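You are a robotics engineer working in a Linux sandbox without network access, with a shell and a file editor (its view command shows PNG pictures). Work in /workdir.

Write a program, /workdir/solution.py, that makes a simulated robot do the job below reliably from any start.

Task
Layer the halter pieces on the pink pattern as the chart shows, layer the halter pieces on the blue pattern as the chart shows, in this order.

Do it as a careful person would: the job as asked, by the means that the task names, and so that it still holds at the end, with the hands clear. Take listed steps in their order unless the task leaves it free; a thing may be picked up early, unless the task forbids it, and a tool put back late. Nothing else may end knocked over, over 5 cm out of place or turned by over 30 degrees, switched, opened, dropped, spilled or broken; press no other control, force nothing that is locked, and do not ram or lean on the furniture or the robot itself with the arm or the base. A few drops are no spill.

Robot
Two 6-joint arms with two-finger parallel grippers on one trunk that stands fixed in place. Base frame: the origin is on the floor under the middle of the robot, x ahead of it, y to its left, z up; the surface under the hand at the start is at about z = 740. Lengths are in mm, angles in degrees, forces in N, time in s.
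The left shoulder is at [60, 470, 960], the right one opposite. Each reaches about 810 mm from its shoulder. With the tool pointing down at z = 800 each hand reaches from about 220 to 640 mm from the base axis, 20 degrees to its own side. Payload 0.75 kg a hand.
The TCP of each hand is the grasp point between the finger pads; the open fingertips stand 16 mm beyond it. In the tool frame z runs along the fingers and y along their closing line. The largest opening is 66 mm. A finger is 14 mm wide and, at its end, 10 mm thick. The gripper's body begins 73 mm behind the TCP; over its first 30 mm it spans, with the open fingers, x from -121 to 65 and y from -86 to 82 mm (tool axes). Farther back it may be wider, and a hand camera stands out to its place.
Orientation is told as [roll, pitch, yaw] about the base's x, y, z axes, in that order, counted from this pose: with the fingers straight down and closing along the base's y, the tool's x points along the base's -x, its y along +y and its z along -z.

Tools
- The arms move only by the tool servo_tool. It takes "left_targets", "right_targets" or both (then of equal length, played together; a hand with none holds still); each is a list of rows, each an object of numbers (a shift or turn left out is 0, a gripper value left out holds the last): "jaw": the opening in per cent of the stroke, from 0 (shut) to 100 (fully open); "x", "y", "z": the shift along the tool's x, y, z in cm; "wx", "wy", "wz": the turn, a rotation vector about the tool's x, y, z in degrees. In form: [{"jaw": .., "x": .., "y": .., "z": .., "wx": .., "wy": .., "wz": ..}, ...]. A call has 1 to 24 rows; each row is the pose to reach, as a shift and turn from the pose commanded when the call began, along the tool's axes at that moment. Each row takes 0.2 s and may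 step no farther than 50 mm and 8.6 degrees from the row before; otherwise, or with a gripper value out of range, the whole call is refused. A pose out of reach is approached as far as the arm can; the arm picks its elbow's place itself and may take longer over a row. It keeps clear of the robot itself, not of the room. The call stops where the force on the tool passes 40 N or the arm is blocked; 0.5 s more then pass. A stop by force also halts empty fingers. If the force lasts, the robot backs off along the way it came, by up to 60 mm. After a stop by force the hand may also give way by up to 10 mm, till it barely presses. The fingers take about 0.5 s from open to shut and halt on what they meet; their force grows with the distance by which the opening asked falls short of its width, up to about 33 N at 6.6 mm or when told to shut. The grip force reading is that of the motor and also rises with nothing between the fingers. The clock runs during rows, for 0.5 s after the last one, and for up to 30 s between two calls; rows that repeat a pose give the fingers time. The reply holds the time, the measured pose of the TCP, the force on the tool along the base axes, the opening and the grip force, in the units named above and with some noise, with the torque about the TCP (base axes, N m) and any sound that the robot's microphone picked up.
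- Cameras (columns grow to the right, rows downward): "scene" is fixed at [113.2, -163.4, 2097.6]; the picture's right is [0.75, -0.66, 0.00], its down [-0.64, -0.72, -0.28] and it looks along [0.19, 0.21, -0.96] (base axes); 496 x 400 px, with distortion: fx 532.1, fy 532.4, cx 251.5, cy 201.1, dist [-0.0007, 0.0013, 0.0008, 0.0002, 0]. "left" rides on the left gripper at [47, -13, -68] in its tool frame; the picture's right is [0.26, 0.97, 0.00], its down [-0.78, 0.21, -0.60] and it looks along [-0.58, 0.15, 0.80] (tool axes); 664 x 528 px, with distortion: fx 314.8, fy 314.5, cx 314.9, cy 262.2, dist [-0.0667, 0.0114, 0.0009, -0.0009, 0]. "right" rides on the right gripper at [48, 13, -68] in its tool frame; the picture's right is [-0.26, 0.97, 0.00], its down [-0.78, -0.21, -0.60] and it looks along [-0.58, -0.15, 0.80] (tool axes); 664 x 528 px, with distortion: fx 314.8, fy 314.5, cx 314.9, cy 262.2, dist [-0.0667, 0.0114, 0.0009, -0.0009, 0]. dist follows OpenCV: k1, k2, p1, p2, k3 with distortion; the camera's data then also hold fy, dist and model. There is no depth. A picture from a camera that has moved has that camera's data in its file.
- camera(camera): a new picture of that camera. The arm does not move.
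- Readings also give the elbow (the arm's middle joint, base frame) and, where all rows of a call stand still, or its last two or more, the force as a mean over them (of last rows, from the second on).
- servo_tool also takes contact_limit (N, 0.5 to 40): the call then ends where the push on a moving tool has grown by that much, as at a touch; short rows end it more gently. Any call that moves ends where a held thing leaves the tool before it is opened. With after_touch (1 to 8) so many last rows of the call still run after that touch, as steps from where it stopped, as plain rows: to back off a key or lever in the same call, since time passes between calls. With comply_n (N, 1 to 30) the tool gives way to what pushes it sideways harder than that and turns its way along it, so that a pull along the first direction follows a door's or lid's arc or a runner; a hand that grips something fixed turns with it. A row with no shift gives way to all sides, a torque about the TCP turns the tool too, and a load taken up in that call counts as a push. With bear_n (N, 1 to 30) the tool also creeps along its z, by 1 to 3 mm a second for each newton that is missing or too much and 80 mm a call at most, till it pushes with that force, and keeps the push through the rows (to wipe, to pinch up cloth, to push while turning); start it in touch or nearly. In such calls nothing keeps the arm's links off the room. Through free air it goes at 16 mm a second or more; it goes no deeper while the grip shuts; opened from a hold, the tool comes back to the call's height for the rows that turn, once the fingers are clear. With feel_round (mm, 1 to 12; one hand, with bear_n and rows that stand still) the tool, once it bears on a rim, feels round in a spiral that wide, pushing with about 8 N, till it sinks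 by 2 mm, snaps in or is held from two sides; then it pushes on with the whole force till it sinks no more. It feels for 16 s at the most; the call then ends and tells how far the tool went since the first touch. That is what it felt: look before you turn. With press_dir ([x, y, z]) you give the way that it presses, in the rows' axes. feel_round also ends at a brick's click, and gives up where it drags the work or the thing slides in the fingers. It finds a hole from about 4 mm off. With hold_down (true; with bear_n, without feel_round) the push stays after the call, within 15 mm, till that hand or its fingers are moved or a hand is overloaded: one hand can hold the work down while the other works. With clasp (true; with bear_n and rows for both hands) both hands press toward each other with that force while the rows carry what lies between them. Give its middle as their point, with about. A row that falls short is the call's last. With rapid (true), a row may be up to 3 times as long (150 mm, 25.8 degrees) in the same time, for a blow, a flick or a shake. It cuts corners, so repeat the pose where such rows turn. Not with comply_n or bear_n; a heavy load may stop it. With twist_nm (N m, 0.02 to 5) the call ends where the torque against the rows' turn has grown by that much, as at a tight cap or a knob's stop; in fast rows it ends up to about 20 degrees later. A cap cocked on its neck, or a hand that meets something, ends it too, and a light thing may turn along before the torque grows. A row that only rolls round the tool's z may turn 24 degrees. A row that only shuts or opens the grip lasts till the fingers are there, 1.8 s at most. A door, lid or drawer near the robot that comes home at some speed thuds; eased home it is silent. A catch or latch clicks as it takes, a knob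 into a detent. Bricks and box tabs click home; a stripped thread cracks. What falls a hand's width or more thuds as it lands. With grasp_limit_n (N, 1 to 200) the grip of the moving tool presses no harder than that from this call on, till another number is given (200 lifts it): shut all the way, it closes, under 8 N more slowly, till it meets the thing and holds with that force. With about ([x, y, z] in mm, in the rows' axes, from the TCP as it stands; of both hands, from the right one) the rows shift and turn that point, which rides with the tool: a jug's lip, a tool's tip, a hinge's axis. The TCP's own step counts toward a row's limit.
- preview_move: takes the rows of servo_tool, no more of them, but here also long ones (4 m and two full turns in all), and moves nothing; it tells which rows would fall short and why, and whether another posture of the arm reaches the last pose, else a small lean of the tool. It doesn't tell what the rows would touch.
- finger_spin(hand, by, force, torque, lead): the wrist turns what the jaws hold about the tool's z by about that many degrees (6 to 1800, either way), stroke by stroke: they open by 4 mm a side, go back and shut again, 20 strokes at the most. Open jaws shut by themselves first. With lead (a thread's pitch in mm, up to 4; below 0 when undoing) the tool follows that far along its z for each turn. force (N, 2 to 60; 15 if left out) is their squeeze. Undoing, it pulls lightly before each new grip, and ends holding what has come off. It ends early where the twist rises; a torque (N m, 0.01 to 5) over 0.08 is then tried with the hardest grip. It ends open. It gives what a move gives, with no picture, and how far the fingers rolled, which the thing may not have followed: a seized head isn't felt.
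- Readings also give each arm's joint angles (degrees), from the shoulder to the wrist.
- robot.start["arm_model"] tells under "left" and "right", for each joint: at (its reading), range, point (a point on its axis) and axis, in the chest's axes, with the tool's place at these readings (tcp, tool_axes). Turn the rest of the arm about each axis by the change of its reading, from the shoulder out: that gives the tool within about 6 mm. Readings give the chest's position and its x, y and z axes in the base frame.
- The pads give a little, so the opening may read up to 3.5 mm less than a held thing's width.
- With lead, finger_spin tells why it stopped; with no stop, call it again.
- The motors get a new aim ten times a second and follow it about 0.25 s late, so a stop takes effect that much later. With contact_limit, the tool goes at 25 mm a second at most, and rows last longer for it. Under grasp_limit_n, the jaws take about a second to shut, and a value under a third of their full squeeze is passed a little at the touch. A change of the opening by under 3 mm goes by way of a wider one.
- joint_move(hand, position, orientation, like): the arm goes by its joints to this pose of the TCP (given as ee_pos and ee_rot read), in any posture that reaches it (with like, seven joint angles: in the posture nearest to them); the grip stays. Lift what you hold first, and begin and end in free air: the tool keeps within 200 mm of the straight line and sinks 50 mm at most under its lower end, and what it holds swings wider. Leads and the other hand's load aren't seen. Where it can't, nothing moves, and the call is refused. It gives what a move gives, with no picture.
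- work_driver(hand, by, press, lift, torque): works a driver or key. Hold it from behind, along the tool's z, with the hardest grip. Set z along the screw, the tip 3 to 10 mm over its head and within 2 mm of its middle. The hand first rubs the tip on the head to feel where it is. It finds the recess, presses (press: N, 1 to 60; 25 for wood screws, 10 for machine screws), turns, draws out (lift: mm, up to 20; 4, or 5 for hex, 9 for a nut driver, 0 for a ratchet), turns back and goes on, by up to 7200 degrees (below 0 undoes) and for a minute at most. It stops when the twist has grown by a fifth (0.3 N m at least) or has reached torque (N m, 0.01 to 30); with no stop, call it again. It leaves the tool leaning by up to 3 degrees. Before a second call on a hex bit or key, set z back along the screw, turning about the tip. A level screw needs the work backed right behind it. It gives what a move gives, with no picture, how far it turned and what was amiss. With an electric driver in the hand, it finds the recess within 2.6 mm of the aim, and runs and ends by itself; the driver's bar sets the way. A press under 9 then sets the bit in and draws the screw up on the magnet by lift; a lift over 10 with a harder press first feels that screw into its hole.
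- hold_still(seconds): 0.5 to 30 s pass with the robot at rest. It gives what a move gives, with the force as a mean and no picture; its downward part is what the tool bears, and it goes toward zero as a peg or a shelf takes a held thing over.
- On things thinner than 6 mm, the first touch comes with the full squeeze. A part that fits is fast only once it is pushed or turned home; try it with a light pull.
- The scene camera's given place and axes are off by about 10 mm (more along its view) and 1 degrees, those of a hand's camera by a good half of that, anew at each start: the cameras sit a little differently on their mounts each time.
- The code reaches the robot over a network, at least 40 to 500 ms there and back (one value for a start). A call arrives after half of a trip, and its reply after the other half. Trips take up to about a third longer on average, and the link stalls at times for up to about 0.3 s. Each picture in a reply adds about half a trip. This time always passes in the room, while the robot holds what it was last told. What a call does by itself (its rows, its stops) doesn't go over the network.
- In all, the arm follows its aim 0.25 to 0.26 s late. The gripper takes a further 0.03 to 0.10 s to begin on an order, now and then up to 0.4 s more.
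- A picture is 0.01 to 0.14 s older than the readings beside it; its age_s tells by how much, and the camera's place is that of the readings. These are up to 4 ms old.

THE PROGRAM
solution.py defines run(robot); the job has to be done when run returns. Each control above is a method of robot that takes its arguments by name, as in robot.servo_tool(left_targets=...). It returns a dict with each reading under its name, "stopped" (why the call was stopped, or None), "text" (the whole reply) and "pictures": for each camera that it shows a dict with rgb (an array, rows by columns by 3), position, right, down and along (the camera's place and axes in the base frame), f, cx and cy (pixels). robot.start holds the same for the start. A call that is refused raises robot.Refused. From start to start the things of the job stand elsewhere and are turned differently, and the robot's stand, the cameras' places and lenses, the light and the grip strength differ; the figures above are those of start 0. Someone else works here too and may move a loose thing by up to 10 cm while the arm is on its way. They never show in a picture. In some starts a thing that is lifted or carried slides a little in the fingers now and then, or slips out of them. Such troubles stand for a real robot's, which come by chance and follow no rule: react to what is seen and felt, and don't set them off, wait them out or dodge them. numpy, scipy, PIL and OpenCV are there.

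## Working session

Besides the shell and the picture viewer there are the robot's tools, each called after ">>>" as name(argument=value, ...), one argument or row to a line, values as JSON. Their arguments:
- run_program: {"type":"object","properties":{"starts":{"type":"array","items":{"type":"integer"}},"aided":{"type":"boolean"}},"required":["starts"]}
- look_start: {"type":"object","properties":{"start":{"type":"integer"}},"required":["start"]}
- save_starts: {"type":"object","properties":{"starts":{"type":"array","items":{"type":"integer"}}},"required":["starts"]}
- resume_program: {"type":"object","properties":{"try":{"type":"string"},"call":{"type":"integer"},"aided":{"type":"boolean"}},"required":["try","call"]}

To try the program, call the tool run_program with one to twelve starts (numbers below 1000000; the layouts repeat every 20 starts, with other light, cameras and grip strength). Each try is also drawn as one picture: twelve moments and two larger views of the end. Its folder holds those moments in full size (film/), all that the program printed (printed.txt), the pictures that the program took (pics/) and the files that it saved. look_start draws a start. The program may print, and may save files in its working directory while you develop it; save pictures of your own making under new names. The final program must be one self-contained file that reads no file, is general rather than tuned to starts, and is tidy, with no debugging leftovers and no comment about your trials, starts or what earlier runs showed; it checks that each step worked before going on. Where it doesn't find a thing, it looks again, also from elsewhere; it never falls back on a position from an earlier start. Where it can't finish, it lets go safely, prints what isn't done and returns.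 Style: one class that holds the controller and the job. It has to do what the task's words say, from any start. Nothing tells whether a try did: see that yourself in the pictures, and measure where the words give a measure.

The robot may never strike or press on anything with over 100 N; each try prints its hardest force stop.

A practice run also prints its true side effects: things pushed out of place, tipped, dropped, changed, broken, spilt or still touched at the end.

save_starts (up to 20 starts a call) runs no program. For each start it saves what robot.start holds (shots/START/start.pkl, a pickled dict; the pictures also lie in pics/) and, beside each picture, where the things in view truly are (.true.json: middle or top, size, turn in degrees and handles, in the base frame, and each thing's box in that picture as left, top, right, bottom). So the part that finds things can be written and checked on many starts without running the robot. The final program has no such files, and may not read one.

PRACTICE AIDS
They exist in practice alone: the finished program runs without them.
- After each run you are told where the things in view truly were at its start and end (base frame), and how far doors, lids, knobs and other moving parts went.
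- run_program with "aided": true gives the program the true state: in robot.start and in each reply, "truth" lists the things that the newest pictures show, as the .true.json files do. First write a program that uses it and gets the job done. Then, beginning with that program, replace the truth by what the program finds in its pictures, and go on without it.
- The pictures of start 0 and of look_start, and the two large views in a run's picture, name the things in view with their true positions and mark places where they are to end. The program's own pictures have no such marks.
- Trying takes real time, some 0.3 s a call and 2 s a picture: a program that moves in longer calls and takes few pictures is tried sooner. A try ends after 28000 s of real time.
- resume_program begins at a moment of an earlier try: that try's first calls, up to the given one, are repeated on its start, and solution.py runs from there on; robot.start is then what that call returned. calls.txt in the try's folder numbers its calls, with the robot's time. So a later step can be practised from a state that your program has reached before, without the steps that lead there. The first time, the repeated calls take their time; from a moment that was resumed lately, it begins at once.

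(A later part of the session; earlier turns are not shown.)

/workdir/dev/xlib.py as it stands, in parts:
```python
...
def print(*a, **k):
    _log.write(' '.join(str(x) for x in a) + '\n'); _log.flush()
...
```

View /workdir/start0/pics/000_scene.png

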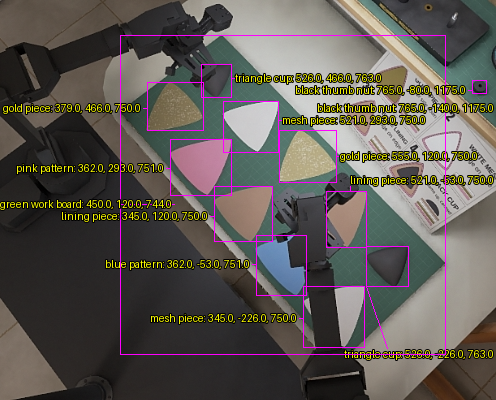

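```bash
cd /workdir && for s in 1 3 4 5 0 2 12 15; do echo "== $s"; grep -v "steer\|pinch" runs/024_start$s/log.txt | cut -c1-170 | head -34; done | head -190
```

```text
== 1
survey 62 [8, 8] [array([0., 0.]), array([0., 0.])] gold2 mesh2 lini2 cup2 pink1 blue1
 see pink l [309.  141.3] -0.0 fit 0.78 1.00 t62
 see blue r [ 309.3 -204.9] -0.0 fit 0.93 1.00 t69
 see glitter l [309.6 314.3] -179.9 fit 0.88 1.00 t75
  tow flip l corner 0 facing -1 bend 48.0 cost 118 to [358.7 353.6] 48.1
  GRIPSTOP stopped in row 1 (left hand): the force on the tool passed its limit at 42 N (the readings are from after the stop); the
  release miss [ 2.  -0.5  2.1] o 2.0
 see plain l [360.  361.9] 52.9 fit 0.91 1.00 t123
  tow home l corner -1 facing 1 bend -52.9 cost 39 to [309.  141.3] -0.0
  choice height 20
  choice lean 0.25
  release miss [-0.6  0.2 -0.9] o 1.3
RESULT pink gold False [-1.7 -2.3] -3.1 f 0.42 0.61 true [-5. -7.] top 768.0 axle [2.1 1.2] corner [ 2.  -5.4] t161
 see mesh l [485.7 141.3] 0.0 fit 0.87 1.00 t161
  choice lay 18
  held [-1.   9.2] -5.7 worst 3.1
  held [-1.   4.3] -2.1 worst 3.1
  held [0.9 3. ] -1.5 worst 3.1
  held [1.3 4.1] -3.5 worst 3.1
RESULT pink mesh False [1.5 1.2] -3.9 f 0.83 1.00 true [1. 2.] top 768.0 t330
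 see lining r [309.3 -31.9] 0.0 fit 0.92 1.00 t330
  choice lay 28
  held [1.6 0.3] -3.3 worst 3.1
  held [-51.7   1. ] 1.5 worst 3.1
  held [-0.3  5.5] -4.4 worst 3.1
RESULT pink lining False [-1.5  0.3] -5.1 f 0.70 1.00 true [-2.  2.] top 769.0 t457
 see glitter r [486.2 -31.7] -179.8 fit 0.89 1.00 t457
  tow flip r corner 0 facing -1 bend -12.0 cost 113 to [427.6 -13.4] -11.8
  release miss [ 3.   0.2 -0.6] o 1.5
 see plain r [422.2 -18. ] -11.5 fit 0.95 1.00 t500
  tow home r corner -1 facing -1 bend 11.5 cost 40 to [ 309.3 -204.9] -0.0
  choice height 40
  choice lean 0.25
  release miss [ 0.8 -0.4 -0.6] o 1.7
== 3
survey 62 [8, 8] [array([0., 0.]), array([0., 0.])] gold2 mesh2 lini2 cup2 pink1 blue1
 see pink l [310.4 137.5] -0.0 fit 0.86 1.00 t62
 see blue r [ 310.7 -208.5] -0.0 fit 0.88 1.00 t68
 see glitter l [310.9 310.7] 180.0 fit 0.93 1.00 t75
  tow flip l corner 0 facing -1 bend 48.0 cost 114 to [360.1 350. ] 48.0
  GRIPSTOP stopped in row 1 (left hand): the force on the tool passed its limit at 44 N (the readings are from after the stop); the
  release miss [-0.9  0.1 -0.2] o 1.5
 see plain l [355.7 341.7] 48.0 fit 0.98 1.00 t111
  tow home l corner -1 facing 1 bend -48.0 cost 43 to [310.4 137.5] -0.0
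  choice height 40
  choice lean 0.0
  release miss [-1.1 -1.1  0.1] o 1.4
RESULT pink gold True [ 0.3 -4.4] 2.1 f 0.81 1.00 true [ 0. -5.] top 757.0 axle [4.1 1.7] corner [4.  6.1] t157
 see mesh l [487.  137.6] 0.0 fit 0.94 1.00 t157
  choice lay 28
  held [-0.2 -0.4] -0.0 worst 0.5
RESULT pink mesh True [2.1 3.9] -0.4 f 0.91 1.00 true [2. 4.] top 761.0 t223
 see lining r [310.7 -35.4] -0.0 fit 0.90 1.00 t223
  choice lay 18
  held [-2.  -3.4] -0.6 worst 3.1
RESULT pink lining True [0.7 3.1] -0.1 f 0.63 0.99 true [3. 4.] top 762.0 t299
 see glitter r [487.5 -35.6] -180.0 fit 0.84 1.00 t299
  tow flip r corner 0 facing -1 bend -12.0 cost 85 to [448.5 -21.1] -12.0
  release miss [-0.1  1.1  4. ] o 1.7
 see plain r [449.6 -10.8] -10.9 fit 0.97 1.00 t343
  tow home r corner -1 facing -1 bend 10.8 cost 26 to [ 310.7 -208.5] -0.0
  choice height 20
  choice lean 0.0
  release miss [-1.3  1.1 -0.1] o 1.9
RESULT blue gold False [-1.4 -0.2] 0.4 f 0.18 0.30 true [-2. -3.] top 774.0 axle [ 1.  -1.3] corner [ 1.  -0.5] t382
 see plain r [ 314.2 -208.3] 13.1 fit 0.33 0.58 t382
TUG 0 wanted axle [1.5 9.9] corner [ -1.6 -17.3]
TROUBLE <run_path>.GiveUp: the fingers got no firm hold of the gold piece
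 see plain r [ 314.3 -208. ] 13.1 fit 0.33 0.55 t414
== 4
survey 65 [8, 8] [array([0., 0.]), array([0., 0.])] gold2 mesh2 lini2 cup2 pink1 blue1
 see pink l [311.8 139.6] 0.0 fit 0.88 1.00 t65
 see blue r [ 311.9 -206.4] -0.0 fit 0.88 1.00 t71
 see glitter l [312.3 312.8] 180.0 fit 0.94 1.00 t78
  tow flip l corner 0 facing -1 bend 48.0 cost 116 to [361.4 352. ] 48.0
  release miss [-0.7  0.4  0.5] o 2.3
 see plain l [371.6 353.7] 48.4 fit 0.93 1.00 t118
  tow home l corner -1 facing 1 bend -48.4 cost 55 to [311.8 139.6] 0.0
  choice height 30
  choice lean 0.25
  release miss [-0.1 -0.   0.6] o 1.6
RESULT pink gold False [ -4.8 -11.1] -0.4 f 0.76 1.00 true [ -5. -12.] top 757.0 axle [11.8  2.1] corner [11.8  1.2] t159
 see mesh l [488.2 139.7] -0.0 fit 0.95 1.00 t159
  choice lay 18
  stack moved [ -6.3 -12.2] -0.3
  held [-0.9 -0.4] -0.5 worst 1.6
RESULT pink mesh True [1.  3.5] -0.4 f 0.97 1.00 true [-6. -9.] top 761.0 t233
 see lining r [311.9 -33.4] -0.0 fit 0.88 1.00 t233
  choice lay 28
  held [0.1 0.1] 2.6 worst 3.1
  held [-2.9  0.8] 0.2 worst 3.1
  held [-3.5  1.3] -0.3 worst 3.1
  held [-2.9  1.2] -1.0 worst 3.1
RESULT pink lining True [-3.3 -2.2] -0.9 f 0.95 1.00 true [-10. -14.] top 765.0 t415
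 see glitter r [488.8 -33.9] 179.6 fit 0.83 1.00 t415
  tow flip r corner 0 facing -1 bend 0.0 cost 112 to [437.8 -33.5] -0.4
  release miss [ 3.6  3.6 11.9] o 1.9
 see plain r [465.9 -36.6] -11.7 fit 0.72 0.89 t460
  tow home r corner -1 facing -1 bend 11.7 cost 82 to [ 311.9 -206.4] -0.0
  choice height 20
  choice lean 0.0
  release miss [-0.7 -0.3  0.5] o 1.7
RESULT blue gold False [-4.4  3.6] 4.3 f 0.27 0.51 true [-4. -4.] top 768.0 axle [ 0.4 -7.4] corner [0.1 1.6] t501
 see plain r [ 308.4 -208.3] 11.5 fit 0.58 0.75 t501
== 5
survey 57 [8, 8] [array([0., 0.]), array([0., 0.])] gold2 mesh2 lini2 cup2 pink1 blue1
 see pink l [313.5 144. ] 0.0 fit 0.81 1.00 t57
 see blue r [ 313.6 -202.1] -0.1 fit 0.89 1.00 t63
 see glitter l [314. 317.] 179.9 fit 0.90 1.00 t69
  tow flip l corner 0 facing -1 bend 48.0 cost 118 to [363.2 356.2] 47.9
  release miss [ 0.7 -3.8  0.6] o 2.2
 see plain l [378.9 356.5] 42.6 fit 0.95 1.00 t112
  tow home l corner -1 facing 1 bend -42.6 cost 81 to [313.5 144. ] 0.0
  choice height 30
  choice lean 0.25
  release miss [ 1.4 -1.3  1.5] o 1.6
RESULT pink gold False [ 1.1 -0.3] -0.9 f 0.29 0.47 true [-1. -9.] top 771.0 axle [-0.6  1.4] corner [-0.6 -0.5] t150
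 see mesh l [490.  144.1] 0.0 fit 0.90 1.00 t150
  choice lay 18
  held [-0.4  1.3] -0.5 worst 2.2
  held [-0.8  4.5] -3.1 worst 3.1
RESULT pink mesh True [-1.  -2.2] -2.3 f 0.77 0.92 true [-3. -2.] top 775.0 t244
 see lining r [313.6 -29. ] 0.0 fit 0.92 1.00 t244
  choice lay 28
  held [-1.9 -1.8] -2.4 worst 3.1
RESULT pink lining True [-0.9 -2. ] -2.5 f 0.70 1.00 true [0. 2.] top 776.0 t316
 see glitter r [490.5 -28.5] -179.7 fit 0.85 1.00 t316
  tow flip r corner 0 facing -1 bend 0.0 cost 119 to [439.5 -28.8] 0.3
  release miss [3.1 2.9 8.2] o 1.7
 see plain r [440.8 -34. ] -7.1 fit 0.96 1.00 t357
  tow home r corner -1 facing -1 bend 7.0 cost 39 to [ 313.6 -202.1] -0.1
  choice height 40
  choice lean 0.0
  release miss [-1.6  1.1 -0.5] o 1.8
RESULT blue gold True [ 0.4 -3. ] 3.0 f 0.72 0.99 true [ 0. -4.] top 758.0 axle [3.1 0.7] corner [3. 7.] t391
 see plain r [ 314.3 -206. ] 2.9 fit 0.93 1.00 t391
TUG 0 wanted axle [3.6 6.2] corner [ 3.4 -0.2]
  choice height 30
  choice lean 0.0
== 0
survey 60 [8, 7] [array([0., 0.]), array([0., 0.])] gold2 mesh2 lini2 cup2 pink1 blue1
 see pink l [364.  294.6] -0.0 fit 0.74 1.00 t60
 see blue r [364.3 -51.6] -0.1 fit 0.95 1.00 t65
 see glitter l [364.7 467.6] 179.9 fit 0.84 1.00 t71
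  tow flip l corner 0 facing -1 bend 48.0 cost 116 to [413.8 506.9] 47.9
  release miss [-2.3  1.6 -4.8] o 2.1
 see plain l [415.3 527.2] 55.2 fit 0.82 0.96 t107
  tow home l corner -1 facing 1 bend -55.3 cost 58 to [364.  294.6] -0.0
  choice height 40
  choice lean 0.25
  release miss [0.9 0.7 0.6] o 1.3
RESULT pink gold False [-3.7 -5.4] 5.1 f 0.65 0.83 true [-5. -8.] top 758.0 axle [ 7.9 -2.4] corner [7.4 8.3] t146
 see mesh l [540.7 294.6] 0.0 fit 0.82 1.00 t146
  choice lay 28
  held [-0.8  0.4] -4.3 worst 3.1
RESULT pink mesh True [-1.4 -0.5] -4.2 f 0.76 1.00 true [-2.  1.] top 762.0 t219
 see lining l [364.4 121.5] -0.0 fit 0.90 1.00 t219
  choice lay 28
  held [2.5 0.2] -0.5 worst 3.1
  held [-1.3  2.3] -1.2 worst 3.1
RESULT pink lining True [-1.9 -3.2] 0.1 f 0.80 1.00 true [-3. -3.] top 765.0 t315
 see glitter l [541.2 121.4] -180.0 fit 0.86 1.00 t315
  tow flip l corner 0 facing -1 bend -12.0 cost 81 to [492.7 134.9] -12.0
  release miss [ 1.1 -2.1  4.5] o 1.8
 see plain l [517.8 127.8] -9.2 fit 0.33 0.36 t354
  tow home l corner -1 facing 1 bend 9.1 cost 66 to [364.3 -51.6] -0.1
  choice height 50
  choice lean 0.0
  release miss [ 0.4  1.5 -3.4] o 1.5
RESULT blue gold False [-2.8  1.7] 4.4 f 0.59 0.99 true [-3. -1.] top 758.0 axle [ 1.2 -5.1] corner [0.9 4.1] t402
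 see plain r [362.  -51.7] 4.4 fit 0.92 1.00 t402
TUG 0 wanted axle [6.4 3.1] corner [ 6.1 -6.1]
TROUBLE <run_path>.GiveUp: the fingers got no firm hold of the gold piece
 see plain r [344.  -49.2] 3.9 fit 0.92 1.00 t433
== 2
survey 58 [8, 7] [array([0., 0.]), array([0., 0.])] gold2 mesh3 lini2 cup2 pink1 blue1
 see pink l [311.9 289.8] -0.0 fit 0.81 1.00 t58
 see blue r [312.  -56.2] -0.0 fit 0.95 1.00 t63
 see glitter l [312.4 462.9] -180.0 fit 0.92 1.00 t70
  tow flip l corner 0 facing -1 bend 48.0 cost 141 to [361.5 502.2] 48.0
  release miss [-1.9 -2.7 -3.8] o 1.8
 see plain l [361.6 488.1] 50.9 fit 0.97 1.00 t107
  tow home l corner -1 facing 1 bend -50.9 cost 41 to [311.9 289.8] -0.0
  choice height 30
  choice lean 0.0
  release miss [1.3 0.4 0.3] o 1.3
RESULT pink gold False [ 2.7 -0.2] 3.0 f 0.40 0.69 true [ 0. -3.] top 769.0 axle [-0.5  1.1] corner [-0.7  7.4] t145
 see mesh l [488.4 289.9] -0.0 fit 0.93 1.00 t145
  choice lay 18
```

```bash
cd /workdir && cat dev/mont.py dev/crop.py; ls runs/024_start3 | grep png | grep -v held | tr '\n' ' '; ls dev/sim; cat shots/0/pics/000_scene.true.json 2>/dev/null | head -40; ls shots/0 shots/0/pics
```

```text
import sys,cv2,numpy as np,glob,os
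# usage: mont.py out cols scale files...
out,cols,scale=sys.argv[1],int(sys.argv[2]),float(sys.argv[3])
ims=[]
for f in sys.argv[4:]:
    a=cv2.imread(f)
    if 'left' in os.path.basename(f) or 'right' in os.path.basename(f): a=cv2.rotate(a,cv2.ROTATE_180)
    a=cv2.resize(a,(int(664*scale),int(528*scale)),interpolation=cv2.INTER_AREA if scale<1 else cv2.INTER_CUBIC)
    cv2.putText(a,os.path.basename(f)[:-4],(4,16),0,0.5,(0,255,255),1)
    ims.append(a)
while len(ims)%cols: ims.append(np.zeros_like(ims[0]))
cv2.imwrite(out,np.vstack([np.hstack(ims[i:i+cols]) for i in range(0,len(ims),cols)]))
import sys,cv2,numpy as np,os
# crop.py out cols scale x0 y0 x1 y1 files   (crop after rotating)
out,cols,scale=sys.argv[1],int(sys.argv[2]),float(sys.argv[3]); x0,y0,x1,y1=map(int,sys.argv[4:8]); ims=[]
for f in sys.argv[8:]:
    a=cv2.imread(f)
    if 'left' in os.path.basename(f) or 'right' in os.path.basename(f): a=cv2.rotate(a,cv2.ROTATE_180)
    a=cv2.resize(a[y0:y1,x0:x1],None,fx=scale,fy=scale,interpolation=cv2.INTER_AREA if scale<1 else cv2.INTER_CUBIC)
    a=(255*(a/255.)**0.8).astype(np.uint8)
    cv2.putText(a,f.split('/')[-2][4:].replace('start','s')+' '+os.path.basename(f)[2:-4],(4,14),0,0.45,(0,255,255),1); ims.append(a)
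while len(ims)%cols: ims.append(np.zeros_like(ims[0]))
cv2.imwrite(out,np.vstack([np.hstack(ims[i:i+cols]) for i in range(0,len(ims),cols)]))
film.png p_001_survey.png p_005_lane.png p_008_lane.png p_032_lane.png p_035_lane.png x_002_seepink_left.png x_003_seeblue_right.png x_004_seegold_left.png x_006_release_left.png x_007_seegold_left.png x_009_release_left.png x_010_donegold_left.png x_011_seemesh_left.png x_012_back_right.png x_020_donemesh_left.png x_021_seelining_right.png x_022_back_right.png x_030_donelining_left.png x_031_seegold_right.png x_033_release_right.png x_034_seegold_right.png x_036_release_right.png x_037_donegold_right.png x_038_seegold_right.png x_039_seegold_right.png x_040_release_right.png x_041_donegold_right.png x_042_seegold_right.png x_043_release_right.png x_044_donegold_right.png cloth.py
hang0.pkl
hang1.pkl
hang2.pkl
hang3.pkl
hang4.pkl
hang5.pkl
hang6.pkl
hang7.pkl
lib.py
pin0.pkl
pin3.pkl
t1.py
t2.py
t3.py
t4.py
t5.py
t6.py
t7.py
u1.py
u2.py
v1.py
{"time_s": 0.0, "things": [{"name": "gold piece", "centre": [379.0, 466.0, 750.0], "corners": [[425.0, 393.0, 750.0], [429.0, 533.0, 750.0], [399.0, 533.0, 750.0], [287.0, 466.0, 750.0]], "top_z": 750.0, "box": [147, 82, 203, 130]}, {"name": "gold piece", "centre": [555.0, 120.0, 750.0], "corners": [[575.0, 53.0, 750.0], [605.0, 53.0, 750.0], [601.0, 193.0, 750.0], [463.0, 120.0, 750.0]], "top_z": 750.0, "box": [279, 130, 336, 182]}, {"name": "mesh piece", "centre": [521.0, 293.0, 750.0], "corners": [[475.0, 220.0, 750.0], [613.0, 293.0, 750.0], [501.0, 360.0, 750.0], [471.0, 360.0, 750.0]], "top_z": 750.0, "box": [223, 101, 278, 152]}, {"name": "mesh piece", "centre": [345.0, -226.0, 750.0], "corners": [[325.0, -293.0, 750.0], [437.0, -226.0, 750.0], [299.0, -153.0, 750.0], [295.0, -293.0, 750.0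]], "top_z": 750.0, "box": [303, 286, 364, 347]}, {"name": "lining piece", "centre": [345.0, 120.0, 750.0], "corners": [[325.0, 53.0, 750.0], [437.0, 120.0, 750.0], [299.0, 193.0, 750.0], [295.0, 53.0, 750.0]], "top_z": 750.0, "box": [214, 186, 272, 241]}, {"name": "lining piece", "centre": [521.0, -53.0, 750.0], "corners": [[501.0, -120.0, 750.0], [613.0, -53.0, 750.0], [475.0, 20.0, 750.0], [471.0, -120.0, 750.0]], "top_z": 750.0, "box": [326, 191, 366, 247]}, {"name": "triangle cup", "centre": [526.0, 466.0, 763.0], "corners": [[507.0, 418.0, 751.0], [590.0, 466.0, 751.0], [494.0, 517.0, 751.0], [491.0, 420.0, 751.0]], "top_z": 777.0, "box": [201, 64, 231, 97]}, {"name": "triangle cup", "centre": [526.0, -226.0, 763.0], "corners": [[494.0, -277.0, 751.0], [590.0, -226.0, 751.0], [507.0, -178.0, 751.0], [491.0, -180.0, 751.0]], "top_z": 777.0, "box": [366, 246, 408, 286]}, {"name": "pink pattern", "centre": [362.0, 293.0, 751.0], "size": [156.0, 160.0, 4.0], "yaw": -90.0, "tilt": 0, "foot_top_z": [749.0, 753.0], "box": [170, 139, 231, 195]}, {"name": "blue pattern", "centre": [362.0, -53.0, 751.0], "size": [156.0, 160.0, 4.0], "yaw": -90.0, "tilt": 0, "foot_top_z": [749.0, 753.0], "box": [256, 235, 306, 295]}, {"name": "green work board", "centre": [450.0, 120.0, 744.0], "size": [880.0, 370.0, 9.0], "yaw": -90.0, "tilt": 0, "foot_top_z": [740.0, 749.0], "box": [120, 35, 445, 354]}, {"name": "black thumb nut", "centre": [765.0, -80.0, 1175.0], "size": [25.0, 24.0, 12.0], "yaw": -90.0, "tilt": 0, "foot_top_z": [1169.0, 1181.0], "box": [472, 80, 486, 93]}, {"name": "black thumb nut", "centre": [765.0, -140.0, 1175.0], "size": [25.0, 24.0, 12.0], "yaw": -90.0, "tilt": 0, "foot_top_z": [1169.0, 1181.0], "box": [496, 101, 505, 115]}]}shots/0:
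pics
start.pkl

shots/0/pics:
000_left.json
000_left.png
000_left.true.json
000_right.json
000_right.png
000_right.true.json
000_scene.json
000_scene.png
000_scene.true.json
```

```bash
cd /workdir && python dev/mont.py tmp/a.png 3 0.8 runs/024_start3/x_006_release_left.png runs/024_start3/x_007_seegold_left.png runs/024_start3/x_009_release_left.png runs/024_start3/x_010_donegold_left.png runs/024_start3/x_036_release_right.png runs/024_start3/x_037_donegold_right.png runs/024_start3/x_012_back_right.png runs/024_start3/x_019_heldmesh_right.png runs/024_start3/x_020_donemesh_left.png
```

```text
(no output)
```

View /workdir/tmp/a.png

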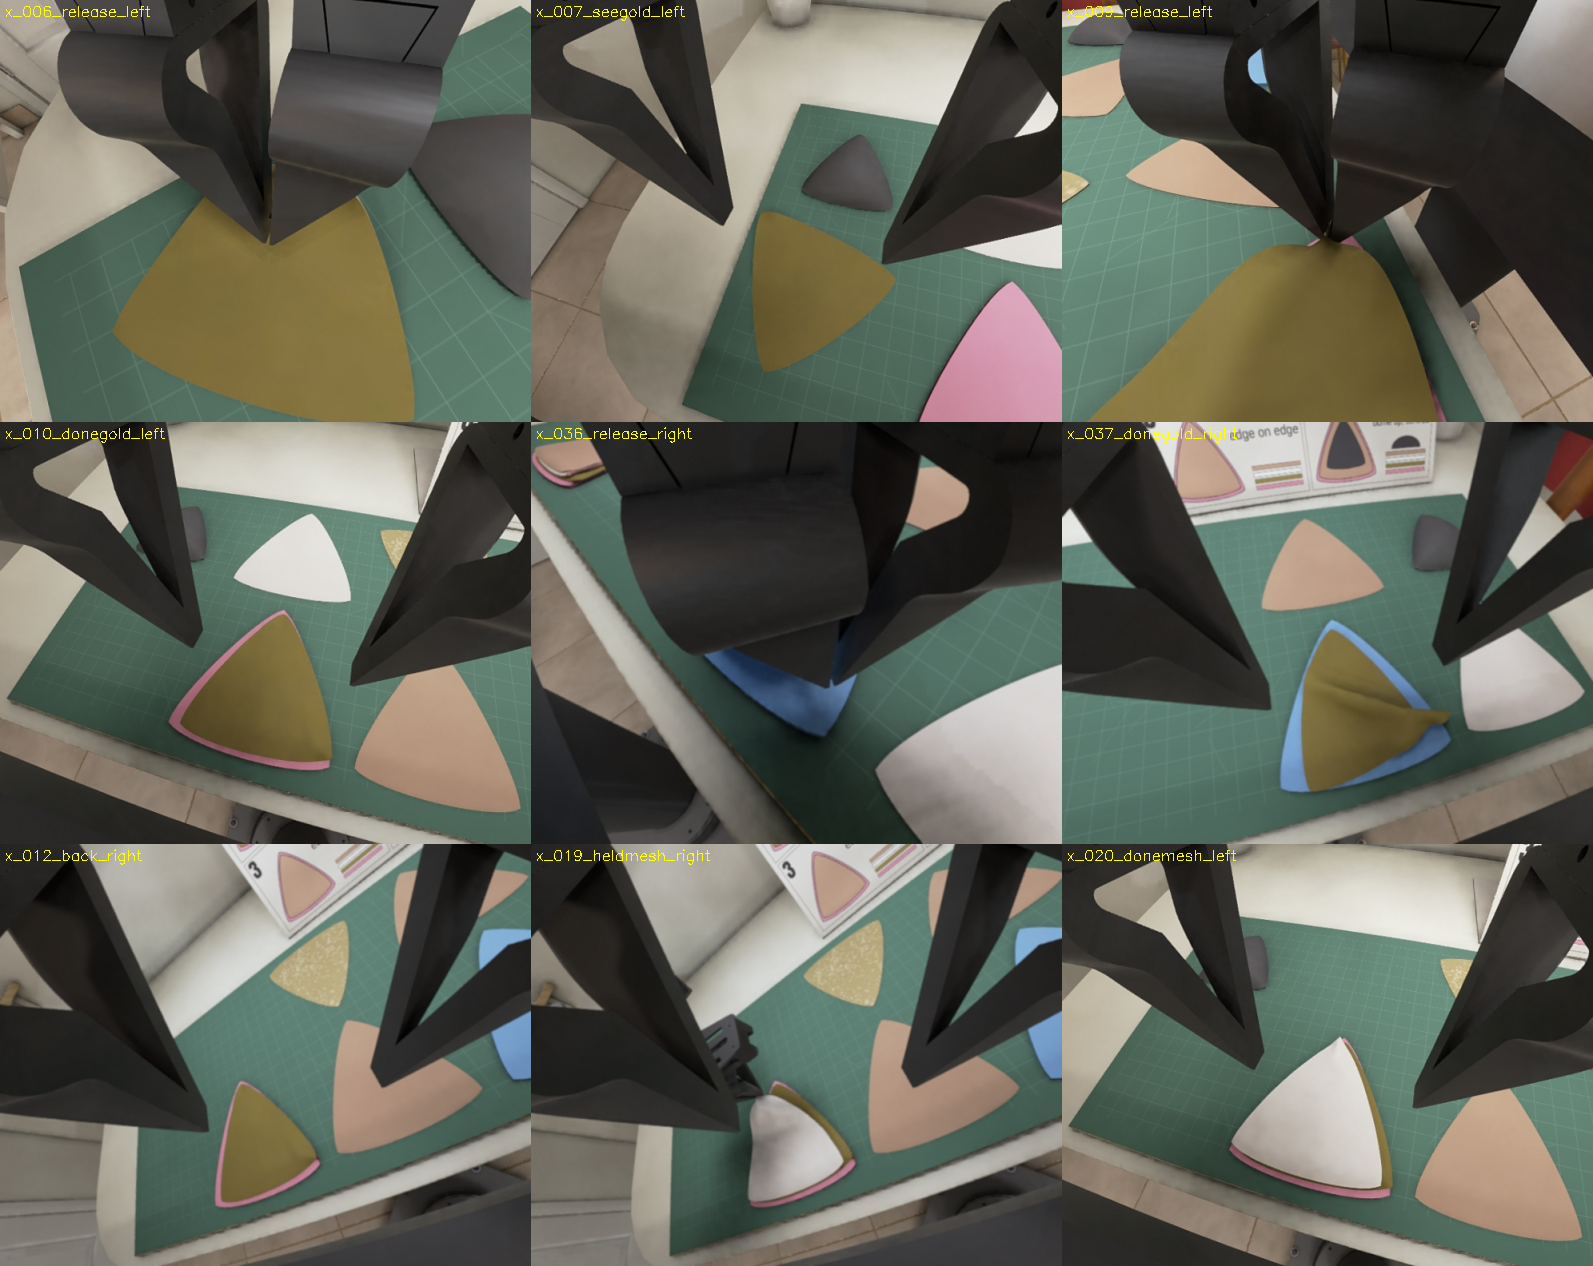

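```bash
cd /workdir && grep -h -A1 SHORTTEST runs/024_start*/log.txt | head -4 | cut -c1-700; python - <<'E'
import pickle,numpy as np
s=pickle.load(open('shots/0/start.pkl','rb'))
print(s['arm_model']['right']['range'], s['arm_model']['left']['range'])
E
cat dev/fake.py | head -120; cat tmp/t.py
```

```text
SHORTTEST None time_s: 509.5
left_ee_pos: [202.5, 337.5, 785.1]
--
SHORTTEST None time_s: 648.2
[[-175.0, 175.0], [-104.0, 70.0], [0.0, 0.0], [2.0, 178.0], [-175.0, 175.0], [-105.0, 126.0], [-175.0, 175.0]] [[-175.0, 175.0], [-104.0, 70.0], [0.0, 0.0], [2.0, 178.0], [-175.0, 175.0], [-105.0, 126.0], [-175.0, 175.0]]
"""A kinematic stand-in for the robot with flat synthetic pictures, to catch plain errors before a run."""
import pickle, sys, copy, numpy as np, os, json, glob, cv2
from scipy.spatial.transform import Rotation
class Fake:
    class Refused(Exception): pass
    def __init__(s, n, mod):
        s.start = pickle.load(open(f'/workdir/shots/{n}/start.pkl', 'rb')); s.m = m = mod; s.j = mod.HalterJob(s); s.state = dict(s.start); s.t = 0; s.calls = 0; s.pics = 0
        s.truth = json.load(open(glob.glob(f'/workdir/shots/{n}/pics/*scene*.true.json')[0]))['things']; s.start.setdefault('stopped', None)
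        s.cmd = {h: s.j.read_pose(h) for h in ('left', 'right')}; s.q = {h: s.j.arms[h].home for h in s.cmd}; s.jaw = {h: 100 for h in s.cmd}; s.held = {h: None for h in s.cmd}
        s.b = b = np.array([t for t in s.truth if 'board' in t['name']][0]['centre'][:2]); s.items = []
        for kind, face, off, ang in [('pink', 'pink', (-88, 173), 0), ('blue', 'blue', (-88, -173), 0), ('gold', 'glitter', (-88, 346), np.pi), ('gold', 'glitter', (88, 0), np.pi), ('mesh', 'mesh', (88, 173), 0), ('mesh', 'mesh', (-88, -346), 0),
                                     ('lining', 'lining', (-88, 0), 0), ('lining', 'lining', (88, -173), 0), ('cup', 'cup', (88, 346), 0), ('cup', 'cup', (88, -346), 0)]:
            s.items.append(dict(kind=kind, face=face, pose=np.r_[b + off, ang], up=False))
        s.dirs = {}
    def tip(s, h): p, R = s.cmd[h]; return p + R @ s.m.TIP
    def step(s, h, before):
        m = s.m; it = s.held[h]; tip = s.tip(h)
        if it is None: return
        if it['kind'] == 'cup':
            yaw = np.arctan2(*(-s.cmd[h][1][1::-1, 0])); a = yaw + it['rel']; it['pose'] = np.r_[tip[:2] - m.turned(it['at'], a), a]; return
        if tip[2] > 880: it['up'] = True; return
        if it['up']:
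            if tip[0] < 200: return
            if tip[2] < 800: it['up'] = False; it['pose'] = np.r_[tip[:2] - [it['at'][0] - 15, -4], 0.03]
            return
        if it['face'] == 'glitter':
            loc = m.within(tip[:2], it['pose'])
            if loc[0] < -110: it['face'] = 'plain'; it['pose'] = np.r_[m.placed([-160, 0], it['pose']), it['pose'][2] + np.pi]; s.held[h] = None; return
        L = it['at'][0] + 45 - np.interp(tip[2] - 752, [10, 25, 50, 60, 200], [0, 5, 21, 29, 29]); ax = m.placed(m.AXLE, it['pose']); d = tip[:2] - ax
        if np.linalg.norm(d) > L and m.within(tip[:2], it['pose'])[0] > -30:
            a = np.arctan2(d[1], d[0]); ax = tip[:2] - L*m.unit(d); it['pose'] = np.r_[ax - m.turned(m.AXLE, a), a]
    def servo_tool(s, left_targets=None, right_targets=None, **o):
        m = s.m; s.calls += 1
        h = 'left' if left_targets else 'right'; rows = left_targets or right_targets; p0, R0 = s.cmd[h]; arm = s.j.arms[h]; assert len(rows) <= 24
        last = p0, R0
        for r in rows:
            json.dumps(r)
            p = p0 + R0 @ (10*np.array([r.get(k, 0) for k in 'xyz'])); R = R0 @ m.rotation(np.radians([r.get('w' + k, 0) for k in 'xyz'])); s.t += 0.2
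            assert np.linalg.norm(p - last[0]) <= 50 and np.degrees(np.linalg.norm(m.rotvec(last[1].T @ R))) < 8.6; last = p, R
            s.q[h] = s.j.solve(arm, p, R, s.q[h], as_read=True)[0]; jaw = r.get('jaw', 0); assert 0 <= jaw <= 100.0001
            b = s.tip(h); s.cmd[h] = p, R; s.step(h, b)
            if jaw < 1 and s.jaw[h] >= 1:
                for it in s.items[:1:-1]:
                    if np.linalg.norm(m.placed(m.APEX*m.SIZES[it['kind']], it['pose']) - s.tip(h)[:2]) < 25:
                        s.held[h] = it; it['at'] = m.within(s.tip(h)[:2], it['pose']); it['rel'] = it['pose'][2] - np.arctan2(*(-R[1::-1, 0])); s.items = [x for x in s.items if x is not it] + [it]; break
            if jaw >= 1: s.held[h] = None
            s.jaw[h] = jaw
        s.t += 0.8; st = dict(s.state); low = max(0, 749 - (p + 16*R[:, 2])[2]); p = p + [0, 0, low]; s.real = {**getattr(s, 'real', {}), h: (p, R)}
        st.update({h + '_ee_pos': p.tolist(), h + '_ee_rot': Rotation.from_matrix(R @ m.DOWNWARD).as_euler('xyz', degrees=True).tolist(), h + '_opening': max(1.5, jaw*0.66), h + '_grasp_force': 25. if jaw < 1 else 0., h + '_wrist_force': [0, 0, 4*low],
                   h + '_joint angles': np.degrees(np.insert(s.q[h], 2, 0)).tolist(), 'time_s': s.t, 'stopped': None, 'text': ''}); s.state = st; return st
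    def texture(s):
        m = s.m; k = 2; tex = np.zeros((1000*k, 1600*k, 3), np.uint8); tex[:] = (150, 140, 130); px = lambda P: np.rint(((np.asarray(P) - [0, -800])*k)[..., ::-1]*8).astype(np.int32)
        mat = np.array([86., 114, 100]); cv2.fillPoly(tex, [px(s.b + np.array([[-185, -440], [185, -440], [185, 440], [-185, 440]]))], mat.tolist(), shift=3)
        for x in np.arange(-9, 10)*19.95: cv2.line(tex, tuple(px(s.b + [x, -438]).tolist()), tuple(px(s.b + [x, 438]).tolist()), (mat*1.3).tolist(), 2, cv2.LINE_AA, 3)
        for y in np.arange(-21, 22)*19.96: cv2.line(tex, tuple(px(s.b + [-183, y]).tolist()), tuple(px(s.b + [183, y]).tolist()), (mat*1.3).tolist(), 2, cv2.LINE_AA, 3)
        for it in s.items:
            if it['up']: continue
            rg, bg, g, _ = m.TONES[it['face']]; col = (mat + 5)*np.exp([rg + g, g, bg + g]) - 5
            cv2.fillPoly(tex, [px(m.placed(m.OUTLINE*m.SIZES[it['kind']], it['pose']))], np.minimum(col, 255).tolist(), shift=3)
        return tex
    def camera(s, camera):
        m = s.m; s.pics += 1; pic = dict(s.start['pictures'][camera])
        arm = s.j.arms[camera]; p, R = getattr(s, 'real', {}).get(camera, s.cmd[camera]); A = R @ arm.mount_axes; at = p + R @ arm.mount
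        if camera not in s.dirs: s.dirs[camera] = m.rays(pic, np.stack(np.meshgrid(np.arange(664), np.arange(528)), -1)).reshape(528, 664, 3)
        d = s.dirs[camera] @ A.T; hit = at + d*((749 - at[2])/np.minimum(d[..., 2:], -1e-3))
        rgb = cv2.remap(cv2.GaussianBlur(s.texture(), (0, 0), 1), ((hit[..., 1] + 800)*2).astype(np.float32), (hit[..., 0]*2).astype(np.float32), cv2.INTER_LINEAR, borderValue=(150, 140, 130))
        pic.update(position=at, right=A[:, 0], down=A[:, 1], along=A[:, 2], rgb=rgb)
        return dict(pictures={camera: pic}, truth=None)
    def preview_move(s, **k): return dict(text='every row is in reach')
import sys, os, time; sys.path[:0]=['/workdir','/workdir/dev']
d = f'/workdir/tmp/w{sys.argv[1]}'; os.system(f'rm -rf {d}; mkdir -p {d}'); os.chdir(d)
import solution as m, fake, numpy as np
r=fake.Fake(int(sys.argv[1]),m)
m.HalterJob.find_fingertips=lambda *a:1
t0=time.time(); m.run(r); print(open('log.txt').read()); print(r.t, r.calls, r.pics, time.time()-t0)
```

```bash
cd /workdir && grep -h -A24 SHORTTEST runs/024_start1/log.txt | cut -c1-500; grep -h "out of reach" runs/024_start*/calls.txt | cut -c1-600 | head -3; grep -c "" runs/024_start3/calls.txt; sed -n 60,75p runs/024_start3/calls.txt | cut -c1-200; cat dev/show.sh
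```

```text
SHORTTEST None time_s: 648.2
left_ee_pos: [206.5, 330.7, 788.1]
left_ee_rot: [0.5, -1.2, -2.6]
left_wrist_force: [8.2, -6.4, -5.6]
left_ft_torque: [0.27, 0.31, 0.05]
left_opening: 47.4
left_grasp_force: 0.0
left_joint angles: [44.7, 1.9, 0.0, 152.3, -2.7, 25.2, 44.5]
left_elbow: [110.5, 423.2, 1257.2]
left hand out of reach, approached as far as the arm can: row 2 (row 2: the arm would meet the robot's body; short by 8.0 mm and 0.0 degrees)
right_ee_pos: [333.0, -423.9, 971.0]
right_ee_rot: [-1.9, -0.1, 0.4]
r
[233.5, 329.1, 792.6] [245.5 327.9 789.3]
296
60 111.9 s servo_tool
61 114.8 s servo_tool
62 115.0 s camera
63 119.6 s servo_tool
64 119.8 s preview_move
65 121.3 s servo_tool
66 122.6 s servo_tool
67 123.7 s servo_tool
68 124.9 s servo_tool
69 126.2 s servo_tool
70 127.1 s servo_tool
71 128.0 s servo_tool
72 128.9 s servo_tool
73 129.9 s servo_tool
74 131.0 s servo_tool
75 132.3 s servo_tool
cd /workdir; date; d=$(ls -d runs/* | tail -1); echo $d; cut -c1-${3:-190} $d/printed.txt | head -${2:-45}; python3 dev/mont.py tmp/a.png ${1:-4} ${4:-0.7} $d/x_*.png
```

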